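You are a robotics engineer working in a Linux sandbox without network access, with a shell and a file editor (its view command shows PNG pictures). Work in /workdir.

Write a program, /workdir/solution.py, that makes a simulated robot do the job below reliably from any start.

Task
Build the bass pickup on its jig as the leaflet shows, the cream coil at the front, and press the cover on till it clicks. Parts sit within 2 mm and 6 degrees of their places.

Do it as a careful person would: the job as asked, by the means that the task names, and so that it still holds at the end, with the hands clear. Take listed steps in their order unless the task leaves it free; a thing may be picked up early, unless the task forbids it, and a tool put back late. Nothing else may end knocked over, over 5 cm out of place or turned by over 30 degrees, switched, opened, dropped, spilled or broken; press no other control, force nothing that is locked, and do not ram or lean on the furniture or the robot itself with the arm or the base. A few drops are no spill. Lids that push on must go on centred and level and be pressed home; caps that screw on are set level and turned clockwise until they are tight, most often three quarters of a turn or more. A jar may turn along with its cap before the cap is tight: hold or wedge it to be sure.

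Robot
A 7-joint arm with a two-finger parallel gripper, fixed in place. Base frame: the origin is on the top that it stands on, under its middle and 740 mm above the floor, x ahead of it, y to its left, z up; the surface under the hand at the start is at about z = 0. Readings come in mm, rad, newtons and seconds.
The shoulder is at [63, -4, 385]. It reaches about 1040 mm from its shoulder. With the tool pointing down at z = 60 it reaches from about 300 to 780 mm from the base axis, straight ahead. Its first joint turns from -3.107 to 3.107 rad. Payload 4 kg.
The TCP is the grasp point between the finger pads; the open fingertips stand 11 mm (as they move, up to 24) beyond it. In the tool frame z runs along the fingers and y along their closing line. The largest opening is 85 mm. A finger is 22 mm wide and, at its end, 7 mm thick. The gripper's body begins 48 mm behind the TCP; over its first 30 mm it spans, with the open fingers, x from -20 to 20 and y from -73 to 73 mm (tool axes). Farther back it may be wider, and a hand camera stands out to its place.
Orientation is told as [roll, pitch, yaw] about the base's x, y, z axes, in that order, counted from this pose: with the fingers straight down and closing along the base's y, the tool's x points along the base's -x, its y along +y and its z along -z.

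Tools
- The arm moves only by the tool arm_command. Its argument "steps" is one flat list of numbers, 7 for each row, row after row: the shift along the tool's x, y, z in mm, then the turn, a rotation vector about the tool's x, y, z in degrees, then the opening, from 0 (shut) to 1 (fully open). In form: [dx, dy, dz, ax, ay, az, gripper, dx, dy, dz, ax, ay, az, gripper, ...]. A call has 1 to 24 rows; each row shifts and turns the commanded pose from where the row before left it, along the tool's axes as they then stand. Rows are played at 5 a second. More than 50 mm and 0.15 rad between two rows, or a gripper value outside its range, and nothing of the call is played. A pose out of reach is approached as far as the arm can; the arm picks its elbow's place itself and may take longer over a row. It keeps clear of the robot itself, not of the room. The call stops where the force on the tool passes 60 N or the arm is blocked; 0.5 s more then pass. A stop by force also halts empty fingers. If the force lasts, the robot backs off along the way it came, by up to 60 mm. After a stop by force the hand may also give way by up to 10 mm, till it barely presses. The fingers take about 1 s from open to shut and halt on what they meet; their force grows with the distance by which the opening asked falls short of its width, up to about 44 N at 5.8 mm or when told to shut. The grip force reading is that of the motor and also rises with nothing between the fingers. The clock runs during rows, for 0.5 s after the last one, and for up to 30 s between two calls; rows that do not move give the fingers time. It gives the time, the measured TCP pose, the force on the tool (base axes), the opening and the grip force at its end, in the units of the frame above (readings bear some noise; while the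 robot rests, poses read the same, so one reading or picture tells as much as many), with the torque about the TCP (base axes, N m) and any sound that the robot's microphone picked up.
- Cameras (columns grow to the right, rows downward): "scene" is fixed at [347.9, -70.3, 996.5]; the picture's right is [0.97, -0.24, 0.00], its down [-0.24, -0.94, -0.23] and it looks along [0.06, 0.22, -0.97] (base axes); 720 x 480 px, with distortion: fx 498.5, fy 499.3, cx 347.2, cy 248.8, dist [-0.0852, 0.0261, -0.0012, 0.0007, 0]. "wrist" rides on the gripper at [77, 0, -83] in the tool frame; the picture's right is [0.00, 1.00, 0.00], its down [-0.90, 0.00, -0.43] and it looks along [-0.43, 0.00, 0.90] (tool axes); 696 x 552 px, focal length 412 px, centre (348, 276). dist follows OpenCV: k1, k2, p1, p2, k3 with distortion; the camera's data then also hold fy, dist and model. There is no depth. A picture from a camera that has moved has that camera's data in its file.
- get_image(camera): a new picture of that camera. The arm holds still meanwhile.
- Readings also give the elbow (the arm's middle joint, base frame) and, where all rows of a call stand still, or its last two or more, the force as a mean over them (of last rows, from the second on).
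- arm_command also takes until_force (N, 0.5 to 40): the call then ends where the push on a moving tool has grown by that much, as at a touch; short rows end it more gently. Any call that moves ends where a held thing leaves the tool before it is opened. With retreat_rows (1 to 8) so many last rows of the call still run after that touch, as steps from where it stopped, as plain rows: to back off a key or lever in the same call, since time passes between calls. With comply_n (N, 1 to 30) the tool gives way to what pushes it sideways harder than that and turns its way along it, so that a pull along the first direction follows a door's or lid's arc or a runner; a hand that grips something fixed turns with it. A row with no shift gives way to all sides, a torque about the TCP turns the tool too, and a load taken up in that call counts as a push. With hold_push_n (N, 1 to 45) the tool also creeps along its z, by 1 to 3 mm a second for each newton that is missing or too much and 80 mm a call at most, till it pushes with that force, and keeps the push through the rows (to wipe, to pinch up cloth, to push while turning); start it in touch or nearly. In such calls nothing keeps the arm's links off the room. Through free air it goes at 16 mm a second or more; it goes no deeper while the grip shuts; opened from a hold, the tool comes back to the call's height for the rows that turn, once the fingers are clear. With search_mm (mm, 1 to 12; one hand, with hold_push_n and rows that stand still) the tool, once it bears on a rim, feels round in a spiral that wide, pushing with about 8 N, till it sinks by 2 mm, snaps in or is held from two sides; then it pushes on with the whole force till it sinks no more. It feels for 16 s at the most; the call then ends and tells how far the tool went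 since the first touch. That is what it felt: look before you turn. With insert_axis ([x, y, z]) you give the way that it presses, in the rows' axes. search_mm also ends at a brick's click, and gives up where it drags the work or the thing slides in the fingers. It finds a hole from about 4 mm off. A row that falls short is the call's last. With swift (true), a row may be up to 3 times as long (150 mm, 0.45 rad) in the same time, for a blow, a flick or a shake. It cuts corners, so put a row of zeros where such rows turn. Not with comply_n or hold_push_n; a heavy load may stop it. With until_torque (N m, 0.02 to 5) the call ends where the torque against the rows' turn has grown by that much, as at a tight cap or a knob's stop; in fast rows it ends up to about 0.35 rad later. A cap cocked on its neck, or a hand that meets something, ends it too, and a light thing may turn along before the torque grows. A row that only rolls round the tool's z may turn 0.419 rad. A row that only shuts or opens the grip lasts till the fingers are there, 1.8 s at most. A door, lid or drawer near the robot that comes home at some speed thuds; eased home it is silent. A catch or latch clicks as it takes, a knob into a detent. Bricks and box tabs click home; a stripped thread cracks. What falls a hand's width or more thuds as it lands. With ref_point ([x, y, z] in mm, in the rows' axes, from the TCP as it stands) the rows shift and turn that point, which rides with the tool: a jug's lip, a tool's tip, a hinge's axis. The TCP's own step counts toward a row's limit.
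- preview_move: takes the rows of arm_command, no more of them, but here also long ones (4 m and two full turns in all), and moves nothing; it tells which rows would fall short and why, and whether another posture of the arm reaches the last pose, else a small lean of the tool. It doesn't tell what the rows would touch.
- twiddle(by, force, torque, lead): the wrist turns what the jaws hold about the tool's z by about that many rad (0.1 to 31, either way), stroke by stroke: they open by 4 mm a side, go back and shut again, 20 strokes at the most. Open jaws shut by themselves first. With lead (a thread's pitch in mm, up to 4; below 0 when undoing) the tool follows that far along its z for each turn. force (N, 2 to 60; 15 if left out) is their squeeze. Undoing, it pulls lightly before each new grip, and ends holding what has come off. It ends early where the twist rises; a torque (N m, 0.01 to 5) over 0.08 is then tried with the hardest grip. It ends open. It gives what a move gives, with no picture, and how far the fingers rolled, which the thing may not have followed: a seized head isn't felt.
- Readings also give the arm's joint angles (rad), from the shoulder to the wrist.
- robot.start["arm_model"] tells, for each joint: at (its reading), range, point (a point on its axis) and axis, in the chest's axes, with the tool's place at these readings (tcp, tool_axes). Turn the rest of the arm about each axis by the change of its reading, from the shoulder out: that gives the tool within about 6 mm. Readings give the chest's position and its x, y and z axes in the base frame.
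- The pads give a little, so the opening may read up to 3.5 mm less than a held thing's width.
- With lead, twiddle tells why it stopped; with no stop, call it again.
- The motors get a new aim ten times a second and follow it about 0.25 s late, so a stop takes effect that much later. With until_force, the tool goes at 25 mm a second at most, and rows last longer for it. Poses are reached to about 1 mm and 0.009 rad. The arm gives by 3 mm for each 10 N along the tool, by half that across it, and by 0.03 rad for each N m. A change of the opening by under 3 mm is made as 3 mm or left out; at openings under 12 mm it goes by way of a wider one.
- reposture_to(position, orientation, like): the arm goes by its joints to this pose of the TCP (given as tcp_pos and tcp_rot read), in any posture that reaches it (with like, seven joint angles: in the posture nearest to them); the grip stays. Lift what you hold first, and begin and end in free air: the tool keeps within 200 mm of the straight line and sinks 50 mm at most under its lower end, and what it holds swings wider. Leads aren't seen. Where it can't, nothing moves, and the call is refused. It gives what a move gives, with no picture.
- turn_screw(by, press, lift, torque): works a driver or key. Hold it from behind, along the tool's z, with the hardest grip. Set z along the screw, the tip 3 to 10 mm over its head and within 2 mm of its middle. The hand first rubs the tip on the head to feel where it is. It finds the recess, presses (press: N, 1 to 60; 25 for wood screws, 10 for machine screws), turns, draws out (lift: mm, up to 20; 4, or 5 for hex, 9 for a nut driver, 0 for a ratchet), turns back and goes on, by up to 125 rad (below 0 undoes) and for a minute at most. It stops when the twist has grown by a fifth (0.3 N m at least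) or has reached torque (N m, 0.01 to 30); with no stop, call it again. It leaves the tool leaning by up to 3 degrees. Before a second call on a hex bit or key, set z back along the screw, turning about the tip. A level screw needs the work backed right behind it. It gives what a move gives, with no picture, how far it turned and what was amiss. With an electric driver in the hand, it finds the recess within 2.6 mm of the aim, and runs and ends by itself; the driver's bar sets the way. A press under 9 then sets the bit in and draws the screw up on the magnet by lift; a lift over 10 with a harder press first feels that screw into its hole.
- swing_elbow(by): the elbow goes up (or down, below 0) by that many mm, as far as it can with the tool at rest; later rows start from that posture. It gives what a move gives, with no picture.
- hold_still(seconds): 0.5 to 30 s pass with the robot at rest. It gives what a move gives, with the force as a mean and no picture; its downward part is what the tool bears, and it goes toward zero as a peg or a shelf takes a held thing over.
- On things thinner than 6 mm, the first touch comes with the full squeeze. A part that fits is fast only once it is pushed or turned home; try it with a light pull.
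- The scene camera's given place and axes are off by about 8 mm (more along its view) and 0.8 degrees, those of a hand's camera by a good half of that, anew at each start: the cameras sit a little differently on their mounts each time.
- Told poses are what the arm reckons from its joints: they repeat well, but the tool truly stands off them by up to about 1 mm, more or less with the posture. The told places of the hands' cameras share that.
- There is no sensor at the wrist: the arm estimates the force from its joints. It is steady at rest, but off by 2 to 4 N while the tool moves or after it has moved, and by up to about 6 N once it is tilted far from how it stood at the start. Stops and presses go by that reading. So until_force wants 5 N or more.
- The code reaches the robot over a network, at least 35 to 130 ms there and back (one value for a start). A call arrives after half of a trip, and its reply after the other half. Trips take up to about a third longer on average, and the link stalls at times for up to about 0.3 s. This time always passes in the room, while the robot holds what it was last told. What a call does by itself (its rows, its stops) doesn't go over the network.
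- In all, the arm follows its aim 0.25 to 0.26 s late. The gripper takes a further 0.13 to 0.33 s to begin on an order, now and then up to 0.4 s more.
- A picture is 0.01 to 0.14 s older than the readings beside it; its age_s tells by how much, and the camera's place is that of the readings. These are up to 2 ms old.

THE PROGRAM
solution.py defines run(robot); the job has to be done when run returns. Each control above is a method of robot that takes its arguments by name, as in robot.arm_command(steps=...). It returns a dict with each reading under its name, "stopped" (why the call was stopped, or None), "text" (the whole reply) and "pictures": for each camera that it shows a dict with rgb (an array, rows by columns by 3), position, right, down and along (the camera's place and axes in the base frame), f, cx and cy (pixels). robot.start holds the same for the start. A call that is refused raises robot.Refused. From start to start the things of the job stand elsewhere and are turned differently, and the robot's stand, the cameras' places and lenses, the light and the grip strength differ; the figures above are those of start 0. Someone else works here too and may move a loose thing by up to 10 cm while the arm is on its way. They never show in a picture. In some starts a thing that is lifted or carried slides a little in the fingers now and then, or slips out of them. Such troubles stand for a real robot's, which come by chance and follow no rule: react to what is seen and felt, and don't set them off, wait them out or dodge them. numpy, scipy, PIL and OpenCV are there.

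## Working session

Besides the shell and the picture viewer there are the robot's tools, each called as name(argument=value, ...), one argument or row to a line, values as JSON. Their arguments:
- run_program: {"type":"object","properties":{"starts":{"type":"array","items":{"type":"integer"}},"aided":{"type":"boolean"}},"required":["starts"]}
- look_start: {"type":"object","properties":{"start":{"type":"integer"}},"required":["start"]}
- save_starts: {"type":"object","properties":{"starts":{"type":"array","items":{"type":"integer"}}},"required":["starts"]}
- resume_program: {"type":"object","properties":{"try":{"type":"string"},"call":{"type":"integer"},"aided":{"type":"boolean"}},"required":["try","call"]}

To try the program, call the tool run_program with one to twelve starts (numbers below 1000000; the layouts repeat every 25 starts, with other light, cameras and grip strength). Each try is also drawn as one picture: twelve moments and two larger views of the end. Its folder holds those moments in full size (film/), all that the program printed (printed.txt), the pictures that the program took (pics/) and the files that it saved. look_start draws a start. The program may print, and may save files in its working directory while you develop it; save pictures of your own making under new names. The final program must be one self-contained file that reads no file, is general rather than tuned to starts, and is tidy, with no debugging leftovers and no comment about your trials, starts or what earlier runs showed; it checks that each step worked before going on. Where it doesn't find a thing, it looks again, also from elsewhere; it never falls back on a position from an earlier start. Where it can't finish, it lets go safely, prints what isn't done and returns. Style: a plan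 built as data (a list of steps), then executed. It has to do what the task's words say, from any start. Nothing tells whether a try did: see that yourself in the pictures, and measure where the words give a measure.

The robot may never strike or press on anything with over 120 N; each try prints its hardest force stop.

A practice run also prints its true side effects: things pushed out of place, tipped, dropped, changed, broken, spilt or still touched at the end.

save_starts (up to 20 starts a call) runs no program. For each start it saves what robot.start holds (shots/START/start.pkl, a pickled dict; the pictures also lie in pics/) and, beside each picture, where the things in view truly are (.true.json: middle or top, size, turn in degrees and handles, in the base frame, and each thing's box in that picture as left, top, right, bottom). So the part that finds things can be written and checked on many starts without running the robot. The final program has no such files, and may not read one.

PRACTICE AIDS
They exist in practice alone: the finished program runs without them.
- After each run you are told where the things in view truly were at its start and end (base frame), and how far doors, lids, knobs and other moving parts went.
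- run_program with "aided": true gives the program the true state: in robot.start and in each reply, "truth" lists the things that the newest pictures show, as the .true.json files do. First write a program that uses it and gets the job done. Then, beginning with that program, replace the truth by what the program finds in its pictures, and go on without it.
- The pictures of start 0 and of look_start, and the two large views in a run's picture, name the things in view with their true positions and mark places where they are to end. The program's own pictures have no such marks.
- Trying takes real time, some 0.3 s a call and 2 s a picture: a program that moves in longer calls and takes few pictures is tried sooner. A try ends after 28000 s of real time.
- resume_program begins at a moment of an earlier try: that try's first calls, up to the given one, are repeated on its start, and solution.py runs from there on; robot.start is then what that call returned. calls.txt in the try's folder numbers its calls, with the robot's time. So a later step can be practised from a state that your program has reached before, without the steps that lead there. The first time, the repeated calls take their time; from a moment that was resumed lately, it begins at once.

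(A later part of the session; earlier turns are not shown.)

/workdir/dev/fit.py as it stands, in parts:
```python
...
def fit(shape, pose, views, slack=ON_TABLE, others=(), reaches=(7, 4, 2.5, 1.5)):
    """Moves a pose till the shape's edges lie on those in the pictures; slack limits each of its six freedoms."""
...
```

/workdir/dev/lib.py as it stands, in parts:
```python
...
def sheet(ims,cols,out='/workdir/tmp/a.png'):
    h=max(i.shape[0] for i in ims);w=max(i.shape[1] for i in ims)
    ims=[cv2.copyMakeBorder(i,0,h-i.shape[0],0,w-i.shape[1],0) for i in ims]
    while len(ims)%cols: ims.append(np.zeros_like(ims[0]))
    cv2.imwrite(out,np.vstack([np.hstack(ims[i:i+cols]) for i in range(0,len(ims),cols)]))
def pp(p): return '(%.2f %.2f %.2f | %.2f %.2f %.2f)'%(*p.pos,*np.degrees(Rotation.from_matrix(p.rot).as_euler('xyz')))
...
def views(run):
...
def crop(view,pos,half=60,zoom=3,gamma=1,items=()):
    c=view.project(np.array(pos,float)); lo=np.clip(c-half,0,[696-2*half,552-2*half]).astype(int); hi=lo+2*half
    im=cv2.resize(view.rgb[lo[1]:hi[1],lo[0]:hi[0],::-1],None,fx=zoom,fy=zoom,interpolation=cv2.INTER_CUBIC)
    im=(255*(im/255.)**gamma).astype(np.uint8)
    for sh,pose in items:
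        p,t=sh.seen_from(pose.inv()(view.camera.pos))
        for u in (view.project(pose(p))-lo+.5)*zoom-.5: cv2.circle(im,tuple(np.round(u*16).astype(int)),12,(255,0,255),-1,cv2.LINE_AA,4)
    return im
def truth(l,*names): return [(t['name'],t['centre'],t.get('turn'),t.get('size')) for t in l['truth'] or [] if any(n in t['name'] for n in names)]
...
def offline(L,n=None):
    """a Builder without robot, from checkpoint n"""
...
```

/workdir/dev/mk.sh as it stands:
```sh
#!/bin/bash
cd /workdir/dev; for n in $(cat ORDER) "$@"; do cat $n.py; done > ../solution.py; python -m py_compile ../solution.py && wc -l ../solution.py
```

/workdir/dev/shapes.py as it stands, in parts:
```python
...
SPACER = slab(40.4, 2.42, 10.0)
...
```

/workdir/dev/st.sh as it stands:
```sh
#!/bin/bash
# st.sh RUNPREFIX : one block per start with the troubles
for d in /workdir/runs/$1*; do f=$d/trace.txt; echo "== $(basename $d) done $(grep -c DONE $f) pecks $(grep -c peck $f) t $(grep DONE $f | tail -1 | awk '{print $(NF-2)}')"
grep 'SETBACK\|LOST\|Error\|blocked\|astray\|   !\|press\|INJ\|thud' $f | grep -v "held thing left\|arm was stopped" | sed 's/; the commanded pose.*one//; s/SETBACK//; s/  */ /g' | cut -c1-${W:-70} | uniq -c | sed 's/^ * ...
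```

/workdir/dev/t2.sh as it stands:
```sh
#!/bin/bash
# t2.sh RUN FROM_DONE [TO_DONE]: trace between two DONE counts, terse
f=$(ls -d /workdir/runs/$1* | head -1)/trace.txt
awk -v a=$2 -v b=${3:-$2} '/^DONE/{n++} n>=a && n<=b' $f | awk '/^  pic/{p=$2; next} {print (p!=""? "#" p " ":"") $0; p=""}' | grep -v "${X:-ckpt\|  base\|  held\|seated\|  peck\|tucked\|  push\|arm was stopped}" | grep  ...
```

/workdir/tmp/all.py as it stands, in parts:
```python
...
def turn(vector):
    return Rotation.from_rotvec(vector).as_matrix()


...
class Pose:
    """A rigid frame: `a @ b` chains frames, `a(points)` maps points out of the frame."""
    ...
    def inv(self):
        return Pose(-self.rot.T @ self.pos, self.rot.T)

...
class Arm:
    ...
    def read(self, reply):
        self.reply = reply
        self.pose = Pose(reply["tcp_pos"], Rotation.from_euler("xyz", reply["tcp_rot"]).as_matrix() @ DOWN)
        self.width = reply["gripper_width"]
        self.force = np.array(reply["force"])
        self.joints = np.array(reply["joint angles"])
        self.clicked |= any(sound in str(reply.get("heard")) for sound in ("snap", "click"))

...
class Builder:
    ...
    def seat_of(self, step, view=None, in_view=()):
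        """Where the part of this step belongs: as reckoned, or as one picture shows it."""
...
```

```bash
cd /workdir && dev/mk.sh && cat tmp/t_stock.py && cat tmp/t2.py
```

```text
1609 ../solution.py
exec(open('/workdir/dev/lib.py').read())
from multiprocessing import Pool
NAMES={'pickup base plate':'base plate','ceramic bar':'bar','maple spacer':'spacer','pickup cover':'cover'}
def one(run):
    global trace
    trace=lambda *a:None
    V,L=views(os.path.basename(run)); b,step,s=offline(L)
    b.bench.loose=[]; b.bench.built=b.bench.built[:1]; b.empty_spots=[]
    lf=b.bench.leaflet; b.bench.leaflet=lf@flat((lf.inv()(b.bench.jig.pos))[0],0)
    n=next(p for p,_,_ in events(L,'jig'))+1
    b.bench.centre_leaflet(V[:n])
    t0=time.time(); b.take_stock(V[n-12:n]); dt=time.time()-t0
    tr={}
    for l in L[:n]:
        for t in l['truth']:
            nm=NAMES.get(t['name'],t['name'])
            if nm in [k.part for k in KINDS.values()] and b.bench.jig.inv()(np.array(t['centre']))[0]>-330 and not any(k[0]==nm and np.linalg.norm(np.subtract(v['centre'],t['centre']))<5 for k,v in tr.items()): tr[(nm,tuple(t['centre']))]=t
    out=[]; left=list(b.bench.loose)
    for (nm,_),t in tr.items():
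        c=np.array(t['centre']); m=[x for x in left if x.kind.part==nm and np.linalg.norm((x.pose.pos-c)[:2])<8]
        if m:
            left.remove(m[0])
            if m[0].kind.name!=nm: out.append('ok %s %.2f'%(m[0].kind.name,m[0].score))
        else: out.append('MISS %s %s'%(nm,np.round(b.bench.jig.inv()(c))))
    out+=['FALSE %s %.2f %s'%(x.kind.name,x.score,np.round(b.bench.jig.inv()(x.pose.pos))) for x in left]
    return '%s %.0fs %s'%(run[-11:],dt,out)
runs=sum([sorted(glob.glob('/workdir/runs/'+a+'*')) for a in sys.argv[1:]],[])
with Pool(2) as p:
    for r in p.imap(one,runs): print(r,flush=True)
exec(open('/workdir/dev/lib.py').read())
trace=lambda *a:None
def cands(run,pics,c,kinds,r=12):
    V,L=views(run); b,step,s=offline(L); b.bench.centre_leaflet(V[:19]); c=np.array(c,float)
    if len(c)==2: c=b.bench.jig((*c,0))
    n=next(p for p,_,_ in events(L,'jig'))+1
    vs=V[pics[0]:pics[1]] if pics else V[n-12:n]
    oth=b.bench.fixed+b.bench.built+[t for t in b.bench.loose if t.kind.name not in GRIPS]
    ch=Chart(vs,flat(*c[:2],0,b.bench.jig.yaw),90,90,1.5); print(run)
    for k in kinds:
        for t in sorted(seek_level(KINDS[k],ch,oth,lambda t:np.linalg.norm((t.pose.pos-c)[:2])<r),key=lambda t:-t.score)[:3]:
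            nv=nearest_views(vs,t.pose); pts=t.pose(top_points(t.shape))
            ti=np.median(np.vstack([tint_of(sample(v.image,v.project(pts)[None]))[0]-table_tint(v,b.bench.hue) for v in nv]),0)
            print('  ',k,'%.2f'%t.score,pp(t.pose),len(nv),tint_fits(t,nv,b.bench.hue,oth),ti,is_borne(t,oth),[o.kind.name for o in oth if overlaps(t,o)])
SP=('spacer','flat spacer','leaning spacer')
cands('023_start29',(36,40),(545,-138,0),SP)
cands('023_start25',(45,49),(131,372,0),SP)
cands('023_start49',None,(-259,149),('pole piece',))
cands('023_start27',None,(-229,-68),('lying pole piece',))
```

run_program(
  starts=[52,54],
  aided=true,
)

```text
start 52: the program ran to its end; ended at 611 s after 236 calls; force stops 0; side effects: none; picture: runs/024_start52/film.png
truly, at the start (base frame, mm): pickup base plate middle [13.0, -687.0, 18.0], turned 31.0 degrees; ceramic bar middle [101.0, -507.0, 5.0], turned 42.0 degrees; maple spacer middle [254.0, -335.0, 14.0], turned -81.0 degrees; cream coil middle [360.0, -708.0, 6.0], turned -131.0 degrees; maple spacer middle [321.0, -324.0, 14.0], turned -81.0 degrees; black coil middle [364.0, -543.0, 6.0], turned -96.0 degrees; pole piece middle [-4.0, -292.0, 12.0], turned 144.0 degrees; pole piece middle [257.0, -633.0, 12.0], turned -131.0 degrees; pole piece middle [150.0, -639.0, 12.0], turned 67.0 degrees; pole piece middle [308.0, -533.0, 12.0], turned -103.0 degrees; pole piece middle [162.0, -290.0, 5.0], turned -180.0 degrees; pole piece middle [389.0, -476.0, 12.0], turned -49.0 degrees; pole piece middle [318.0, -569.0, 12.0], turned -164.0 degrees; pole piece middle [155.0, -562.0, 12.0], turned 159.0 degrees; pickup cover middle [223.0, -746.0, 12.0], turned -70.0 degrees; pole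 block middle [132.0, -376.0, 8.0], turned -97.0 degrees
truly, at the end (base frame, mm): pickup base plate middle [231.0, -520.0, 36.0], turned 90.0 degrees; ceramic bar middle [230.0, -521.0, 34.0], turned 90.0 degrees; maple spacer middle [211.0, -521.0, 34.0], turned -90.0 degrees; cream coil middle [360.0, -708.0, 6.0], turned -131.0 degrees; maple spacer middle [206.0, -522.0, 15.0], turned -90.0 degrees; black coil middle [364.0, -543.0, 6.0], turned -96.0 degrees; pole piece middle [-4.0, -292.0, 12.0], turned 144.0 degrees; pole piece middle [257.0, -633.0, 12.0], turned -131.0 degrees; pole piece middle [150.0, -639.0, 12.0], turned 67.0 degrees; pole piece middle [308.0, -533.0, 12.0], turned -103.0 degrees; pole piece middle [162.0, -290.0, 5.0], turned -180.0 degrees; pole piece middle [389.0, -476.0, 12.0], turned -49.0 degrees; pole piece middle [318.0, -569.0, 12.0], turned -164.0 degrees; pole piece middle [155.0, -562.0, 12.0], turned 159.0 degrees; pickup cover middle [223.0, -746.0, 12.0], turned -70.0 degrees; pole block middle [132.0, -376.0, 8.0], turned -97.0 degrees
Not done: spacer into the front channel; spacer into the back channel; cream coil onto the front posts; black coil onto the back posts; pole piece into hole 1 of the cream coil; pole piece into hole 2 of the cream coil; pole piece into hole 3 of the cream coil; pole piece into hole 4 of the cream coil; pole piece into hole 1 of the black coil; pole piece into hole 2 of the black coil; pole piece into hole 3 of the black coil; pole piece into hole 4 of the black coil; cover on till it clicks

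start 54: the program ran to its end; ended at 600 s after 294 calls; force stops 0; side effects: none; picture: runs/024_start54/film.png
truly, at the start (base frame, mm): pickup base plate middle [737.0, -238.0, 18.0], turned 142.0 degrees; ceramic bar middle [402.0, -340.0, 5.0], turned 7.0 degrees; maple spacer middle [545.0, -138.0, 14.0], turned -45.0 degrees; cream coil middle [857.0, -315.0, 6.0], turned -63.0 degrees; maple spacer middle [593.0, -90.0, 14.0], turned -45.0 degrees; black coil middle [767.0, -252.0, 6.0], turned -67.0 degrees; pole piece middle [441.0, -399.0, 12.0], turned 8.0 degrees; pole piece middle [513.0, -382.0, 12.0], turned 129.0 degrees; pole piece middle [591.0, -137.0, 21.0], turned 84.0 degrees; pole piece middle [655.0, -135.0, 12.0], turned -31.0 degrees; pole piece middle [658.0, -176.0, 12.0], turned 145.0 degrees; pole piece middle [515.0, -309.0, 12.0], turned -58.0 degrees; pole piece middle [526.0, -177.0, 12.0], turned -38.0 degrees; pole piece middle [579.0, -402.0, 12.0], turned -32.0 degrees; pickup cover middle [829.0, -420.0, 12.0], turned -40.0 degrees; slotted block middle [569.0, -114.0, 6.0], turned -45.0 degrees
truly, at the end (base frame, mm): pickup base plate middle [637.0, -311.0, 36.0], turned 135.0 degrees; ceramic bar middle [637.0, -311.0, 34.0], turned -45.0 degrees; maple spacer middle [622.0, -326.0, 34.0], turned -45.0 degrees; cream coil middle [628.0, -319.0, 45.0], turned -45.0 degrees; black coil middle [645.0, -303.0, 45.0], turned -45.0 degrees; pole piece middle [665.0, -323.0, 41.0], turned 38.0 degrees; pole piece middle [648.0, -339.0, 41.0], turned 150.0 degrees; pole piece middle [652.0, -310.0, 41.0], turned 89.0 degrees; pole piece middle [638.0, -296.0, 41.0], turned -33.0 degrees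; pole piece middle [635.0, -326.0, 41.0], turned 146.0 degrees; pole piece middle [621.0, -313.0, 41.0], turned -55.0 degrees; pole piece middle [625.0, -283.0, 41.0], turned -94.0 degrees; pole piece middle [608.0, -299.0, 41.0], turned -8.0 degrees; pickup cover middle [637.0, -311.0, 41.0], turned -45.0 degrees; pole block middle [491.0, -208.0, 8.0], turned -45.0 degrees; plate block middle [725.0, -470.0, 8.0], turned -45.0 degrees
The pickup is built.
```

```bash
cd /workdir && W=150 X='ckpt\|arm was stopped' S='' dev/t2.sh 024_start52 0 3 | grep -v '^ *stock' | head -150; grep -h felt runs/024*/trace.txt
```

```text
#18 jig (229.9 -519.9 -0.7 | 0 0 -89.9) 0.8530721762641764 mount (0 -2.8 -0.4 | 0.1 -0.5 -0.6) leaflet (-3.3 187.6 0.6 | 0 0 -3.2) 0.0020708307 0.0175
 press [0.1 0.2 1.5 ] [-0.8 2. 3.4]
 press [0.2 0.2 1.4 ] [-1.4 4.1 9.2]
felt 1.3975463073483922 0.7005463312803948
 again (230.0 -519.9 0.6 | 0 0 -89.9) 0.8374123541816786
leaflet (36.7 185.3 -0.8 | 0 0 -3.2)
#19 again base plate [((0.7), '(13.7 -686.5 8.9 | 1.9 7.7 -148.6)', )]
take base plate tool (11.5 -687.2 25.6 | -1.9 -7.7 31.3) 54.7 67 T
 shut (-0.7 0 0 | 0.1 -0.1 0) 54.7 36.4
#20 held (0 0 -6.2 | 0 0.1 0) 0.70
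!! the base plate has left the fingers
LOST base plate [ 229.9 -521.1 59.9]
#24 stock cover 0.8 (222.5 -745.8 0.3 | 0 0 -70.3)
#25 again base plate [((0.5), '(230.9 -524.9 34.2 | -3.4 -1.8 89.9)', )]
take base plate tool (229.9 -525.4 51.0 | -3.4 -1.8 89.9) 54.7 67 T
 shut (0.5 -0.1 -0.2 | 0 -0.1 0) 54.7 35.8
#26 held (-0.4 0 -1.4 | 0.1 1.0 0) 0.60
 base [ 0 -0.4 -0.1 ] (0.4 0 -0.1 | 0 0 0) 0.79
 peck (0, 0) [-0.1 0 0.43] [-1.5 3.5 9.5]
#27 base [0.0 0 0.09] (0 0 0.1 | 0 0 0) 0.86
 seated (0.4 0.3 0.5 | -0.3 0 0) 0.7 [0.4 0.3 0.73]
DONE base plate onto the jig's pins 151.8 call 76
#28 again bar [((0.6), '(100.9 -507.2 1.7 | 0 0 41.5)', )]
take bar tool (100.9 -507.2 30.5 | 0 0 41.5) 10 22 T
 shut (0.1 -0.3 -0.5 | 0.2 -0.1 0.2) 10.1 36.9
#29 held (-0.4 0 -0.1 | 0 0.4 0) 0.67
 base [ 0 -0.3 -0.24] (0.2 0.3 -0.1 | 0 0 0.1) 0.64
 tucked [ 0.3 -0.3 1.35] [-1.1 1.7 10.2]
#30 base [-0.2 0 -0.08] (-0.1 0 0 | 0 0 0) 0.67
 seated (0.2 0 -0.4 | 0 0.2 0) 0.9 [0.2 0 0.58]
DONE ceramic bar into the middle channel 182.0 call 89
#31 again spacer [((0.9), '(253.8 -334.6 9.2 | 0 0 99.2)', ), ((0.8), '(253.8 -334.6 9.2 | 0 0 99.2)', )]
take spacer tool (255.1 -342.5 38.9 | 0 0 99.2) 4.9 12.5 T
 shut (-0.1 0 0.6 | 0 0.1 -0.1) 4.8 34.2
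#32 held (0.5 0 0.6 | 0 -0.7 0) 0.76
 base [-0.3 -0.3 -0.11] (-0.1 0 0 | 0 0 0) 0.55
 ! 99 200.8 stopped in row 6: the held thing left the tool [] {}
 short stopped in row 6: the held thing left the tool [-6.9 -2.3 5.51] [-1.5 1.0 0 1.4 -0.3 0.7 0.16]
LOST spacer [ 202.1 -530.2 60.8]
#36 stock cover 0.8 (222.5 -745.8 0.3 | 0 0 -70.3)
#37 again spacer [((0.9), '(320.9 -323.8 9.3 | 0 0 99.2)', ), ((0.8), '(320.9 -323.8 9.3 | 0 0 99.2)', )]
take spacer tool (320.9 -323.8 39.0 | 0 0 99.2) 4.9 12.5 T
 shut (0.1 0.2 0.4 | 0.2 -0.1 0) 4.8 33.8
#38 held (-0.2 0 0.2 | 0 -0.2 0) 0.72
 base [0 -0.3 -0.2 ] (-0.1 0.3 -0.1 | 0 0 0) 0.54
 tucked [-5.0 -2.4 1.76] [-6.3 0.9 10.6]
#39 base [-0.3 -0.1 -0.26] (0.4 -0.1 -0.2 | 0 0 0) 0.63
 seated (0 0 2.0 | 0 0 0) 0.4 [0.0 0 2.05]
#40 base [ 0 -0. -0.12] (0.2 0.4 0 | 0 0 0) 0.66
 seated (0.1 -0.1 2.1 | 0 0.6 0) 0.5 [0.1 0.2 2.65]
 astray (0.2 -2.2 -5.1 | 0.9 -0.1 0.1) 0.75
!! the spacer does not sit right
#41 again spacer [((0.4), '(207.3 -523.3 24.1 | 0 0 91.7)', ), ((0.4), '(207.3 -523.3 24.1 | 0 0 91.7)', )]
!! the spacer is not where it was
#45 stock cover 0.8 (222.5 -745.8 0.3 | 0 0 -70.3)
!! no way to grasp the flat spacer
#49 stock cover 0.8 (222.5 -745.8 0.3 | 0 0 -70.3)
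!! no way to grasp the flat spacer
#53 stock cover 0.8 (222.5 -745.8 0.3 | 0 0 -70.3)
#54 again spacer []
!! the spacer is not where it was
#58 stock cover 0.8 (222.5 -745.8 0.3 | 0 0 -70.3)
#59 again leaning spacer []
take leaning spacer tool (187.5 -522.2 22.2 | 0 0 -179.8) 80.8 85 F
 shut (-1.5 -1.6 13.5 | 0.1 -0.1 0.3) 0 28.7
 miss (-1.5 -1.6 13.5 | 0.1 -0.1 0.3) 0.0
!! the fingers missed the leaning spacer
#60 again leaning spacer [((0.4), '(239.4 -594.6 11.2 | 0 0 179.9)', ), ((0.4), '(230.3 -594.4 11.2 | 0 0 179.8)', )]
!! the leaning spacer is not where it was
#64 stock slotted block 0.8 (287.6 -329.4 0.9 | 0 0 -80.7)
#65 again leaning spacer []
take leaning spacer tool (187.5 -522.2 22.2 | 0 0 0.1) 80.8 85 F
 shut (0.9 2.4 13.9 | -0.1 0.1 0) 2.9 4.4
 miss (0.9 2.4 13.9 | -0.1 0.1 0) 2.9
!! the fingers missed the leaning spacer
#69 stock slotted block 0.8 (287.6 -329.4 0.9 | 0 0 -80.7)
#70 again leaning spacer []
!! the leaning spacer is not where it was
#74 stock slotted block 0.8 (287.6 -329.4 0.9 | 0 0 -80.7)
#75 again leaning spacer []
take leaning spacer tool (179.4 -492.7 22.0 | 0 0 -179.9) 80.8 85 F
 ! 214 562.3 stopped in row 1: the held thing left the tool [] {}
 short stopped in row 1: the held thing left the tool [ 1.4 -0.9 13.94] [-1.4 1.0 -0.2 1.6 0.3 0.5 1.04]
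#76 again leaning spacer []
take leaning spacer tool (179.4 -492.7 22.0 | 0 0 -179.9) 80.8 85 F
 shut (-1.9 -2.8 13.9 | 0.2 -0.5 0.2) 0 26.2
 miss (-1.9 -2.8 13.9 | 0.2 -0.5 0.2) 0.0
!! the fingers missed the leaning spacer
#77 again leaning spacer []
take leaning spacer tool (179.4 -492.7 22.0 | 0 0 0) 80.8 85 F
 ! 228 593.7 stopped in row 1: the held thing left the tool [] {}
 short stopped in row 1: the held thing left the tool [ 0 -0.8 13.94] [-1.0 1.0 0.4 1.6 -0.7 0.6 -1.24]
#78 again leaning spacer [((0.4), '(186.4 -481.4 10.5 | 0 0 89.8)', F)]
take leaning spacer tool (179.4 -492.7 22.0 | 0 0 0) 80.8 85 F
 ! 234 605.9 stopped in row 1: the held thing left the tool [] {}
 short stopped in row 1: the held thing left the tool [-0.8 -2.6 14.14] [-1.0 1.0 0.4 1.6 -0.7 0.6 -1.22]
felt 1.3975463073483922 0.7005463312803948
felt 1.1129418012996766 1.5005463312804004
```

View /workdir/runs/024_start52/film.png

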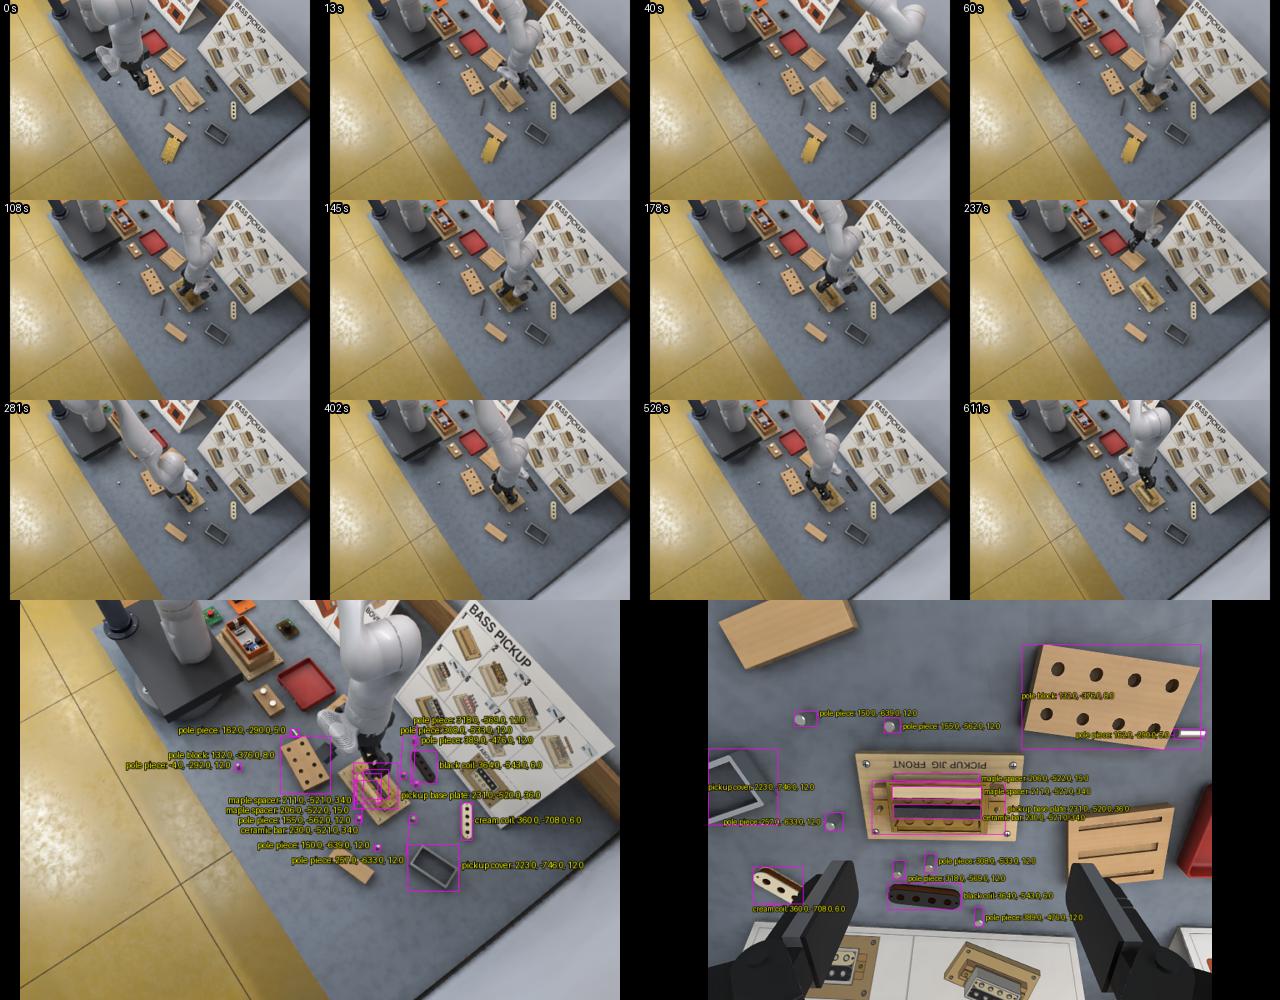

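```bash
cd /workdir && cat > tmp/t5.py <<'E'
exec(open('/workdir/dev/lib.py').read())
V,L=views('024_start52'); jig=L[0]['jig']
for i in (20,21,25,26,27,29,30,32,33,38,39,40,41):
    print(i,L[i]['reply']['time'],L[i]['reply']['tcp_pos'],[(n[:8],np.round(jig.inv()(np.array(c)),1).tolist(),t) for n,c,t,s in truth(L[i],'spacer','base plate') if np.linalg.norm(jig.inv()(np.array(c)))<90])
sheet([crop(V[i],jig((0,0,35)),120,1.8) for i in (20,32,33,38,39,40)],3)
E
python tmp/t5.py; sed -n 1,400p runs/024_start52/calls.txt | sed -n '48,58p;97,101p'| cut -c1-200
```

```text
20 108.0 [229.9, -521.1, 59.9] [('pickup b', [0.1, -0.0, 45.3], None)]
21 114.0 [290.9, -464.5, 164.3] [('pickup b', [5.1, 1.0, 44.3], None)]
25 130.3 [227.2, -527.6, 105.2] [('pickup b', [5.1, 1.0, 44.3], None)]
26 140.7 [230.2, -519.1, 60.6] [('pickup b', [0.1, 1.0, 50.3], None)]
27 151.8 [269.5, -519.2, 96.3] [('pickup b', [0.1, 1.0, 35.3], None)]
29 168.4 [230.4, -519.9, 68.0] [('pickup b', [0.1, 1.0, 35.3], None)]
30 182.0 [270.0, -519.7, 95.1] [('pickup b', [0.1, 1.0, 35.3], None)]
32 197.0 [209.2, -528.5, 70.7] [('pickup b', [0.1, 1.0, 35.3], None), ('maple sp', [1.1, -20.0, 44.3], None)]
33 206.9 [263.2, -474.0, 164.6] [('pickup b', [0.1, 1.0, 35.3], None), ('maple sp', [0.1, -19.0, 34.3], None)]
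38 247.9 [208.5, -519.7, 71.5] [('pickup b', [0.1, 1.0, 35.3], None), ('maple sp', [0.1, -19.0, 34.3], None), ('maple sp', [0.1, -21.0, 45.3], None)]
39 261.8 [270.0, -520.2, 95.0] [('pickup b', [0.1, 1.0, 35.3], None), ('maple sp', [1.1, -19.0, 33.3], None), ('maple sp', [3.1, -25.0, 14.3], None)]
40 265.5 [230.3, -559.9, 95.2] [('pickup b', [0.1, 1.0, 35.3], None), ('maple sp', [1.1, -19.0, 33.3], None), ('maple sp', [3.1, -25.0, 14.3], None)]
41 280.9 [183.0, -519.9, 95.0] [('pickup b', [0.1, 1.0, 35.3], None), ('maple sp', [1.1, -19.0, 33.3], None), ('maple sp', [3.1, -25.0, 14.3], None)]
48 98.6 s arm_command
49 100.7 s arm_command
50 102.8 s arm_command
51 104.6 s arm_command
52 108.0 s arm_command
53 108.1 s get_image
54 109.6 s arm_command
55 112.0 s arm_command
56 114.0 s arm_command
57 114.0 s get_image
58 115.8 s arm_command
97 197.1 s get_image
98 198.9 s arm_command
99 200.8 s arm_command
100 201.8 s arm_command
101 204.9 s arm_command
```

View /workdir/tmp/a.png

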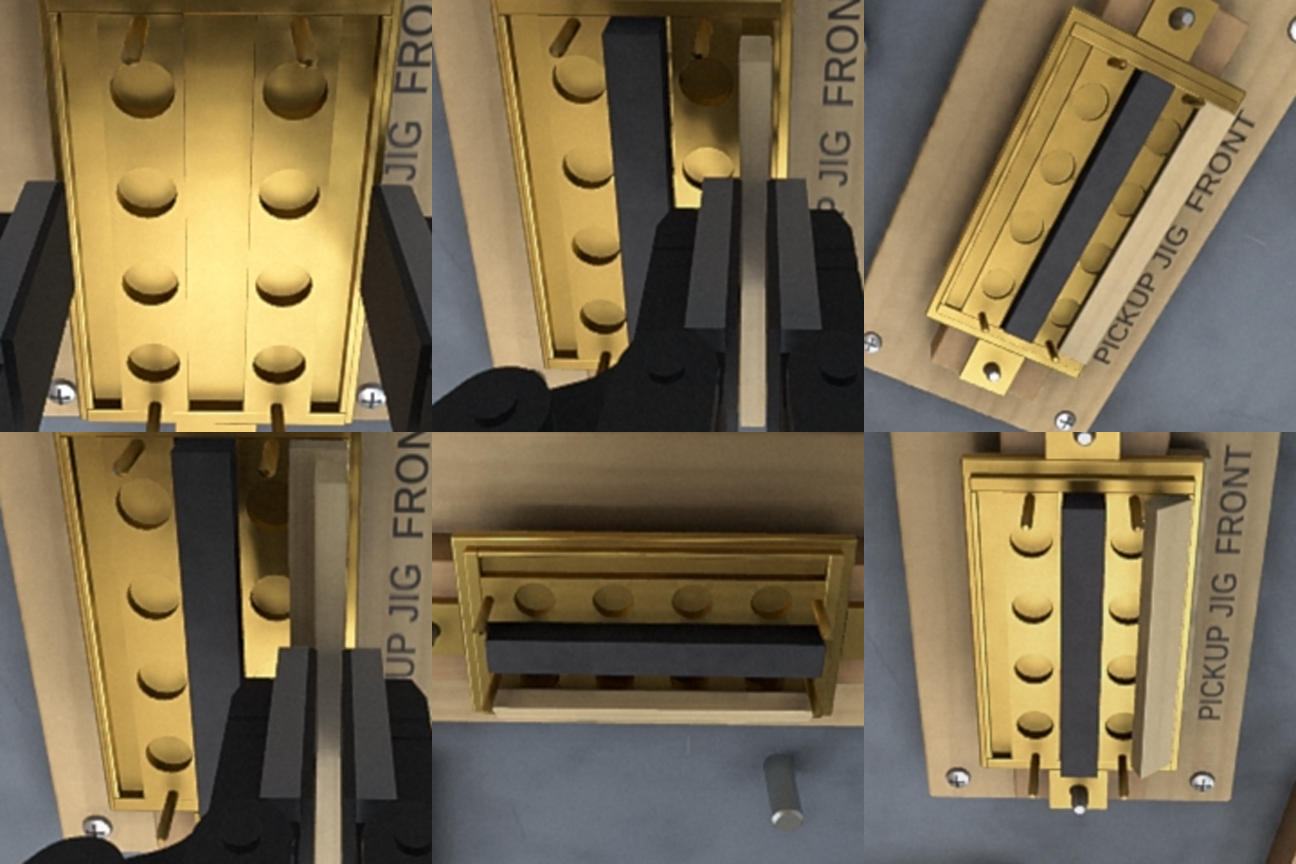

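```bash
cd /workdir && awk '/pic 36 /,/pic 37 /' runs/024_start52/trace.txt | grep -i "spacer\|plate"; echo; awk '/pic 45 /,/pic 46 /' runs/024_start52/trace.txt | grep -i "spacer"; echo; awk '/pic 53 /,/pic 54 /' runs/024_start52/trace.txt | grep -i "spacer"; grep -h '^jig' runs/0{19,20,22,23}*/trace.txt | awk '{print $4}' | tr '\n' ' '; echo; grep -h 'LOST' runs/0{17,19,20,21,22}*/trace.txt; grep -h '  held' runs/0{17,19,20,21,22,24}*/trace.txt | tr -d '()' | awk '{if ($4<-2.5||$4>2.5) print}'; N=20 dev/st.sh 024_start54
```

```text
   stock plate block 0.83 (76.98 -637.04 -0.05 | 0.00 0.00 -71.93)
   stock spacer 0.87 (321.07 -323.72 9.38 | 0.00 0.00 -80.77)
   stock leaning spacer 0.58 (186.97 -494.29 9.83 | 0.00 0.00 -90.02)

   stock leaning spacer 0.63 (194.29 -520.46 13.42 | 0.00 0.00 -90.01)
   stock flat spacer 0.64 (204.33 -522.73 14.11 | 0.08 -3.70 -90.74)
SETBACK no way to grasp the flat spacer

   stock leaning spacer 0.60 (187.28 -494.51 9.98 | 0.00 0.00 -89.95)
   stock spacer 0.54 (196.19 -524.95 13.31 | 0.00 0.00 -89.98)
0.06 0.66 0.10 0.39 -0.46 0.41 -0.06 0.06 0.01 0.18 0.16 0.84 0.20 0.19 -0.18 0.07 -0.45 0.60 -1.08 -0.61 0.54 -0.19 0.53 -0.39 1.50 0.01 0.13 -1.42 0.01 0.28 
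LOST bar [555.4 -68.5  88.3]
LOST cream coil [ 789.1 -232.9   67.6]
LOST spacer [133.4 290.4  76.9]
LOST pole piece [284.6 396.9  80.5]
LOST cream coil [ 491.3 -421.6   80.9]
LOST pole piece [ 495.3 -312.    95.1]
  held -0.01 0.00 -6.22 | -0.03 0.17 0.06 0.70
  held -1.52 -0.10 2.59 | 0.01 0.04 0.00 0.73
  held -1.35 -0.15 2.72 | 0.09 -0.32 -0.00 0.69
  held -1.14 -0.09 2.64 | 0.05 -0.88 -0.00 0.71
== 024_start54 done 15 pecks 12 t 599.2
press [-0.06 -0.53 1.11] [-1.8 0.5 3.8];press [-0.06 -0.53 1.11] [-3.6 1.2 7. ];
```

```bash
cd /workdir && cat > tmp/t5.py <<'E'
exec(open('/workdir/dev/lib.py').read())
V,L=views('024_start52'); b,step,s=offline(L,97); jig=L[0]['jig']
seat=b.seat_of(step)
for i in (33,34,35,36,39,40):
    print(i,[pp(seat.inv()@p)+'%.2f'%sc for p,sc in [fit(SPACER,seat@Pose((0,0,0.5),turn([r,0,0])),[V[i]],np.array([.5,.5,1,.1,.01,.01]),b.bench.built,(4,2.5,1.5)) for r in (-.3,0,.3)]])
for vs in ((33,34,35,36),(39,40)):
    print([pp(seat.inv()@p)+'%.2f'%sc for p,sc in [fit(SPACER,seat@Pose((0,0,0.5),turn([r,0,0])),[V[i] for i in vs],np.array([.5,.5,1,.1,.01,.01]),b.bench.built,(4,2.5,1.5)) for r in (-.3,0,.3)]])
sheet([crop(V[i],seat((dx,0,5)),54,4,items=[(SPACER,seat)]) for i,dx in ((33,30),(34,30),(35,30),(39,30),(40,30),(40,-30))],3)
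E
python tmp/t5.py
```

```text
33 ['(0.07 0.49 0.56 | -25.69 0.03 0.04)0.43', '(0.40 0.17 0.25 | -0.82 -0.03 -0.21)0.49', '(-0.26 -0.63 1.39 | 18.26 -0.08 -0.21)0.52']
34 ['(-0.02 0.32 0.47 | -23.11 -0.09 -0.08)0.50', '(-0.17 0.05 0.65 | 1.94 -0.13 -0.08)0.48', '(0.28 0.79 -0.92 | 11.11 0.05 -0.26)0.70']
35 ['(-0.16 0.64 1.51 | -17.49 0.04 -0.43)0.54', '(-0.13 -0.25 0.56 | 5.49 0.03 -0.38)0.40', '(-0.19 -0.45 0.97 | 21.80 -0.07 0.12)0.45']
36 ['(-0.23 0.67 1.40 | -17.85 0.13 -0.49)0.63', '(-0.22 -0.22 0.46 | 4.97 0.09 -0.45)0.50', '(0.35 -0.10 0.30 | 20.62 -0.01 0.09)0.49']
39 ['(-0.05 -0.13 0.47 | -13.89 0.04 0.04)0.44', '(-0.03 -0.12 1.01 | 4.23 -0.02 -0.02)0.42', '(-0.08 0.34 -0.28 | 13.35 -0.01 -0.01)0.46']
40 ['(-0.09 -0.05 0.52 | -17.10 -0.05 0.01)0.55', '(-0.07 -0.02 0.67 | 0.15 -0.05 -0.02)0.49', '(-0.11 0.43 0.23 | 11.78 -0.01 0.11)0.51']
['(0.65 0.95 -0.10 | -19.62 0.16 -0.49)0.57', '(0.58 -0.18 -1.02 | 3.53 0.09 -0.47)0.56', '(-0.22 -0.01 1.01 | 22.86 -0.11 -0.10)0.36']
['(-0.27 -0.19 -0.11 | -17.60 -0.09 0.02)0.52', '(0.48 0.26 2.07 | 0.71 0.12 -0.05)0.47', '(-0.20 0.39 0.08 | 11.66 -0.11 0.11)0.50']
```

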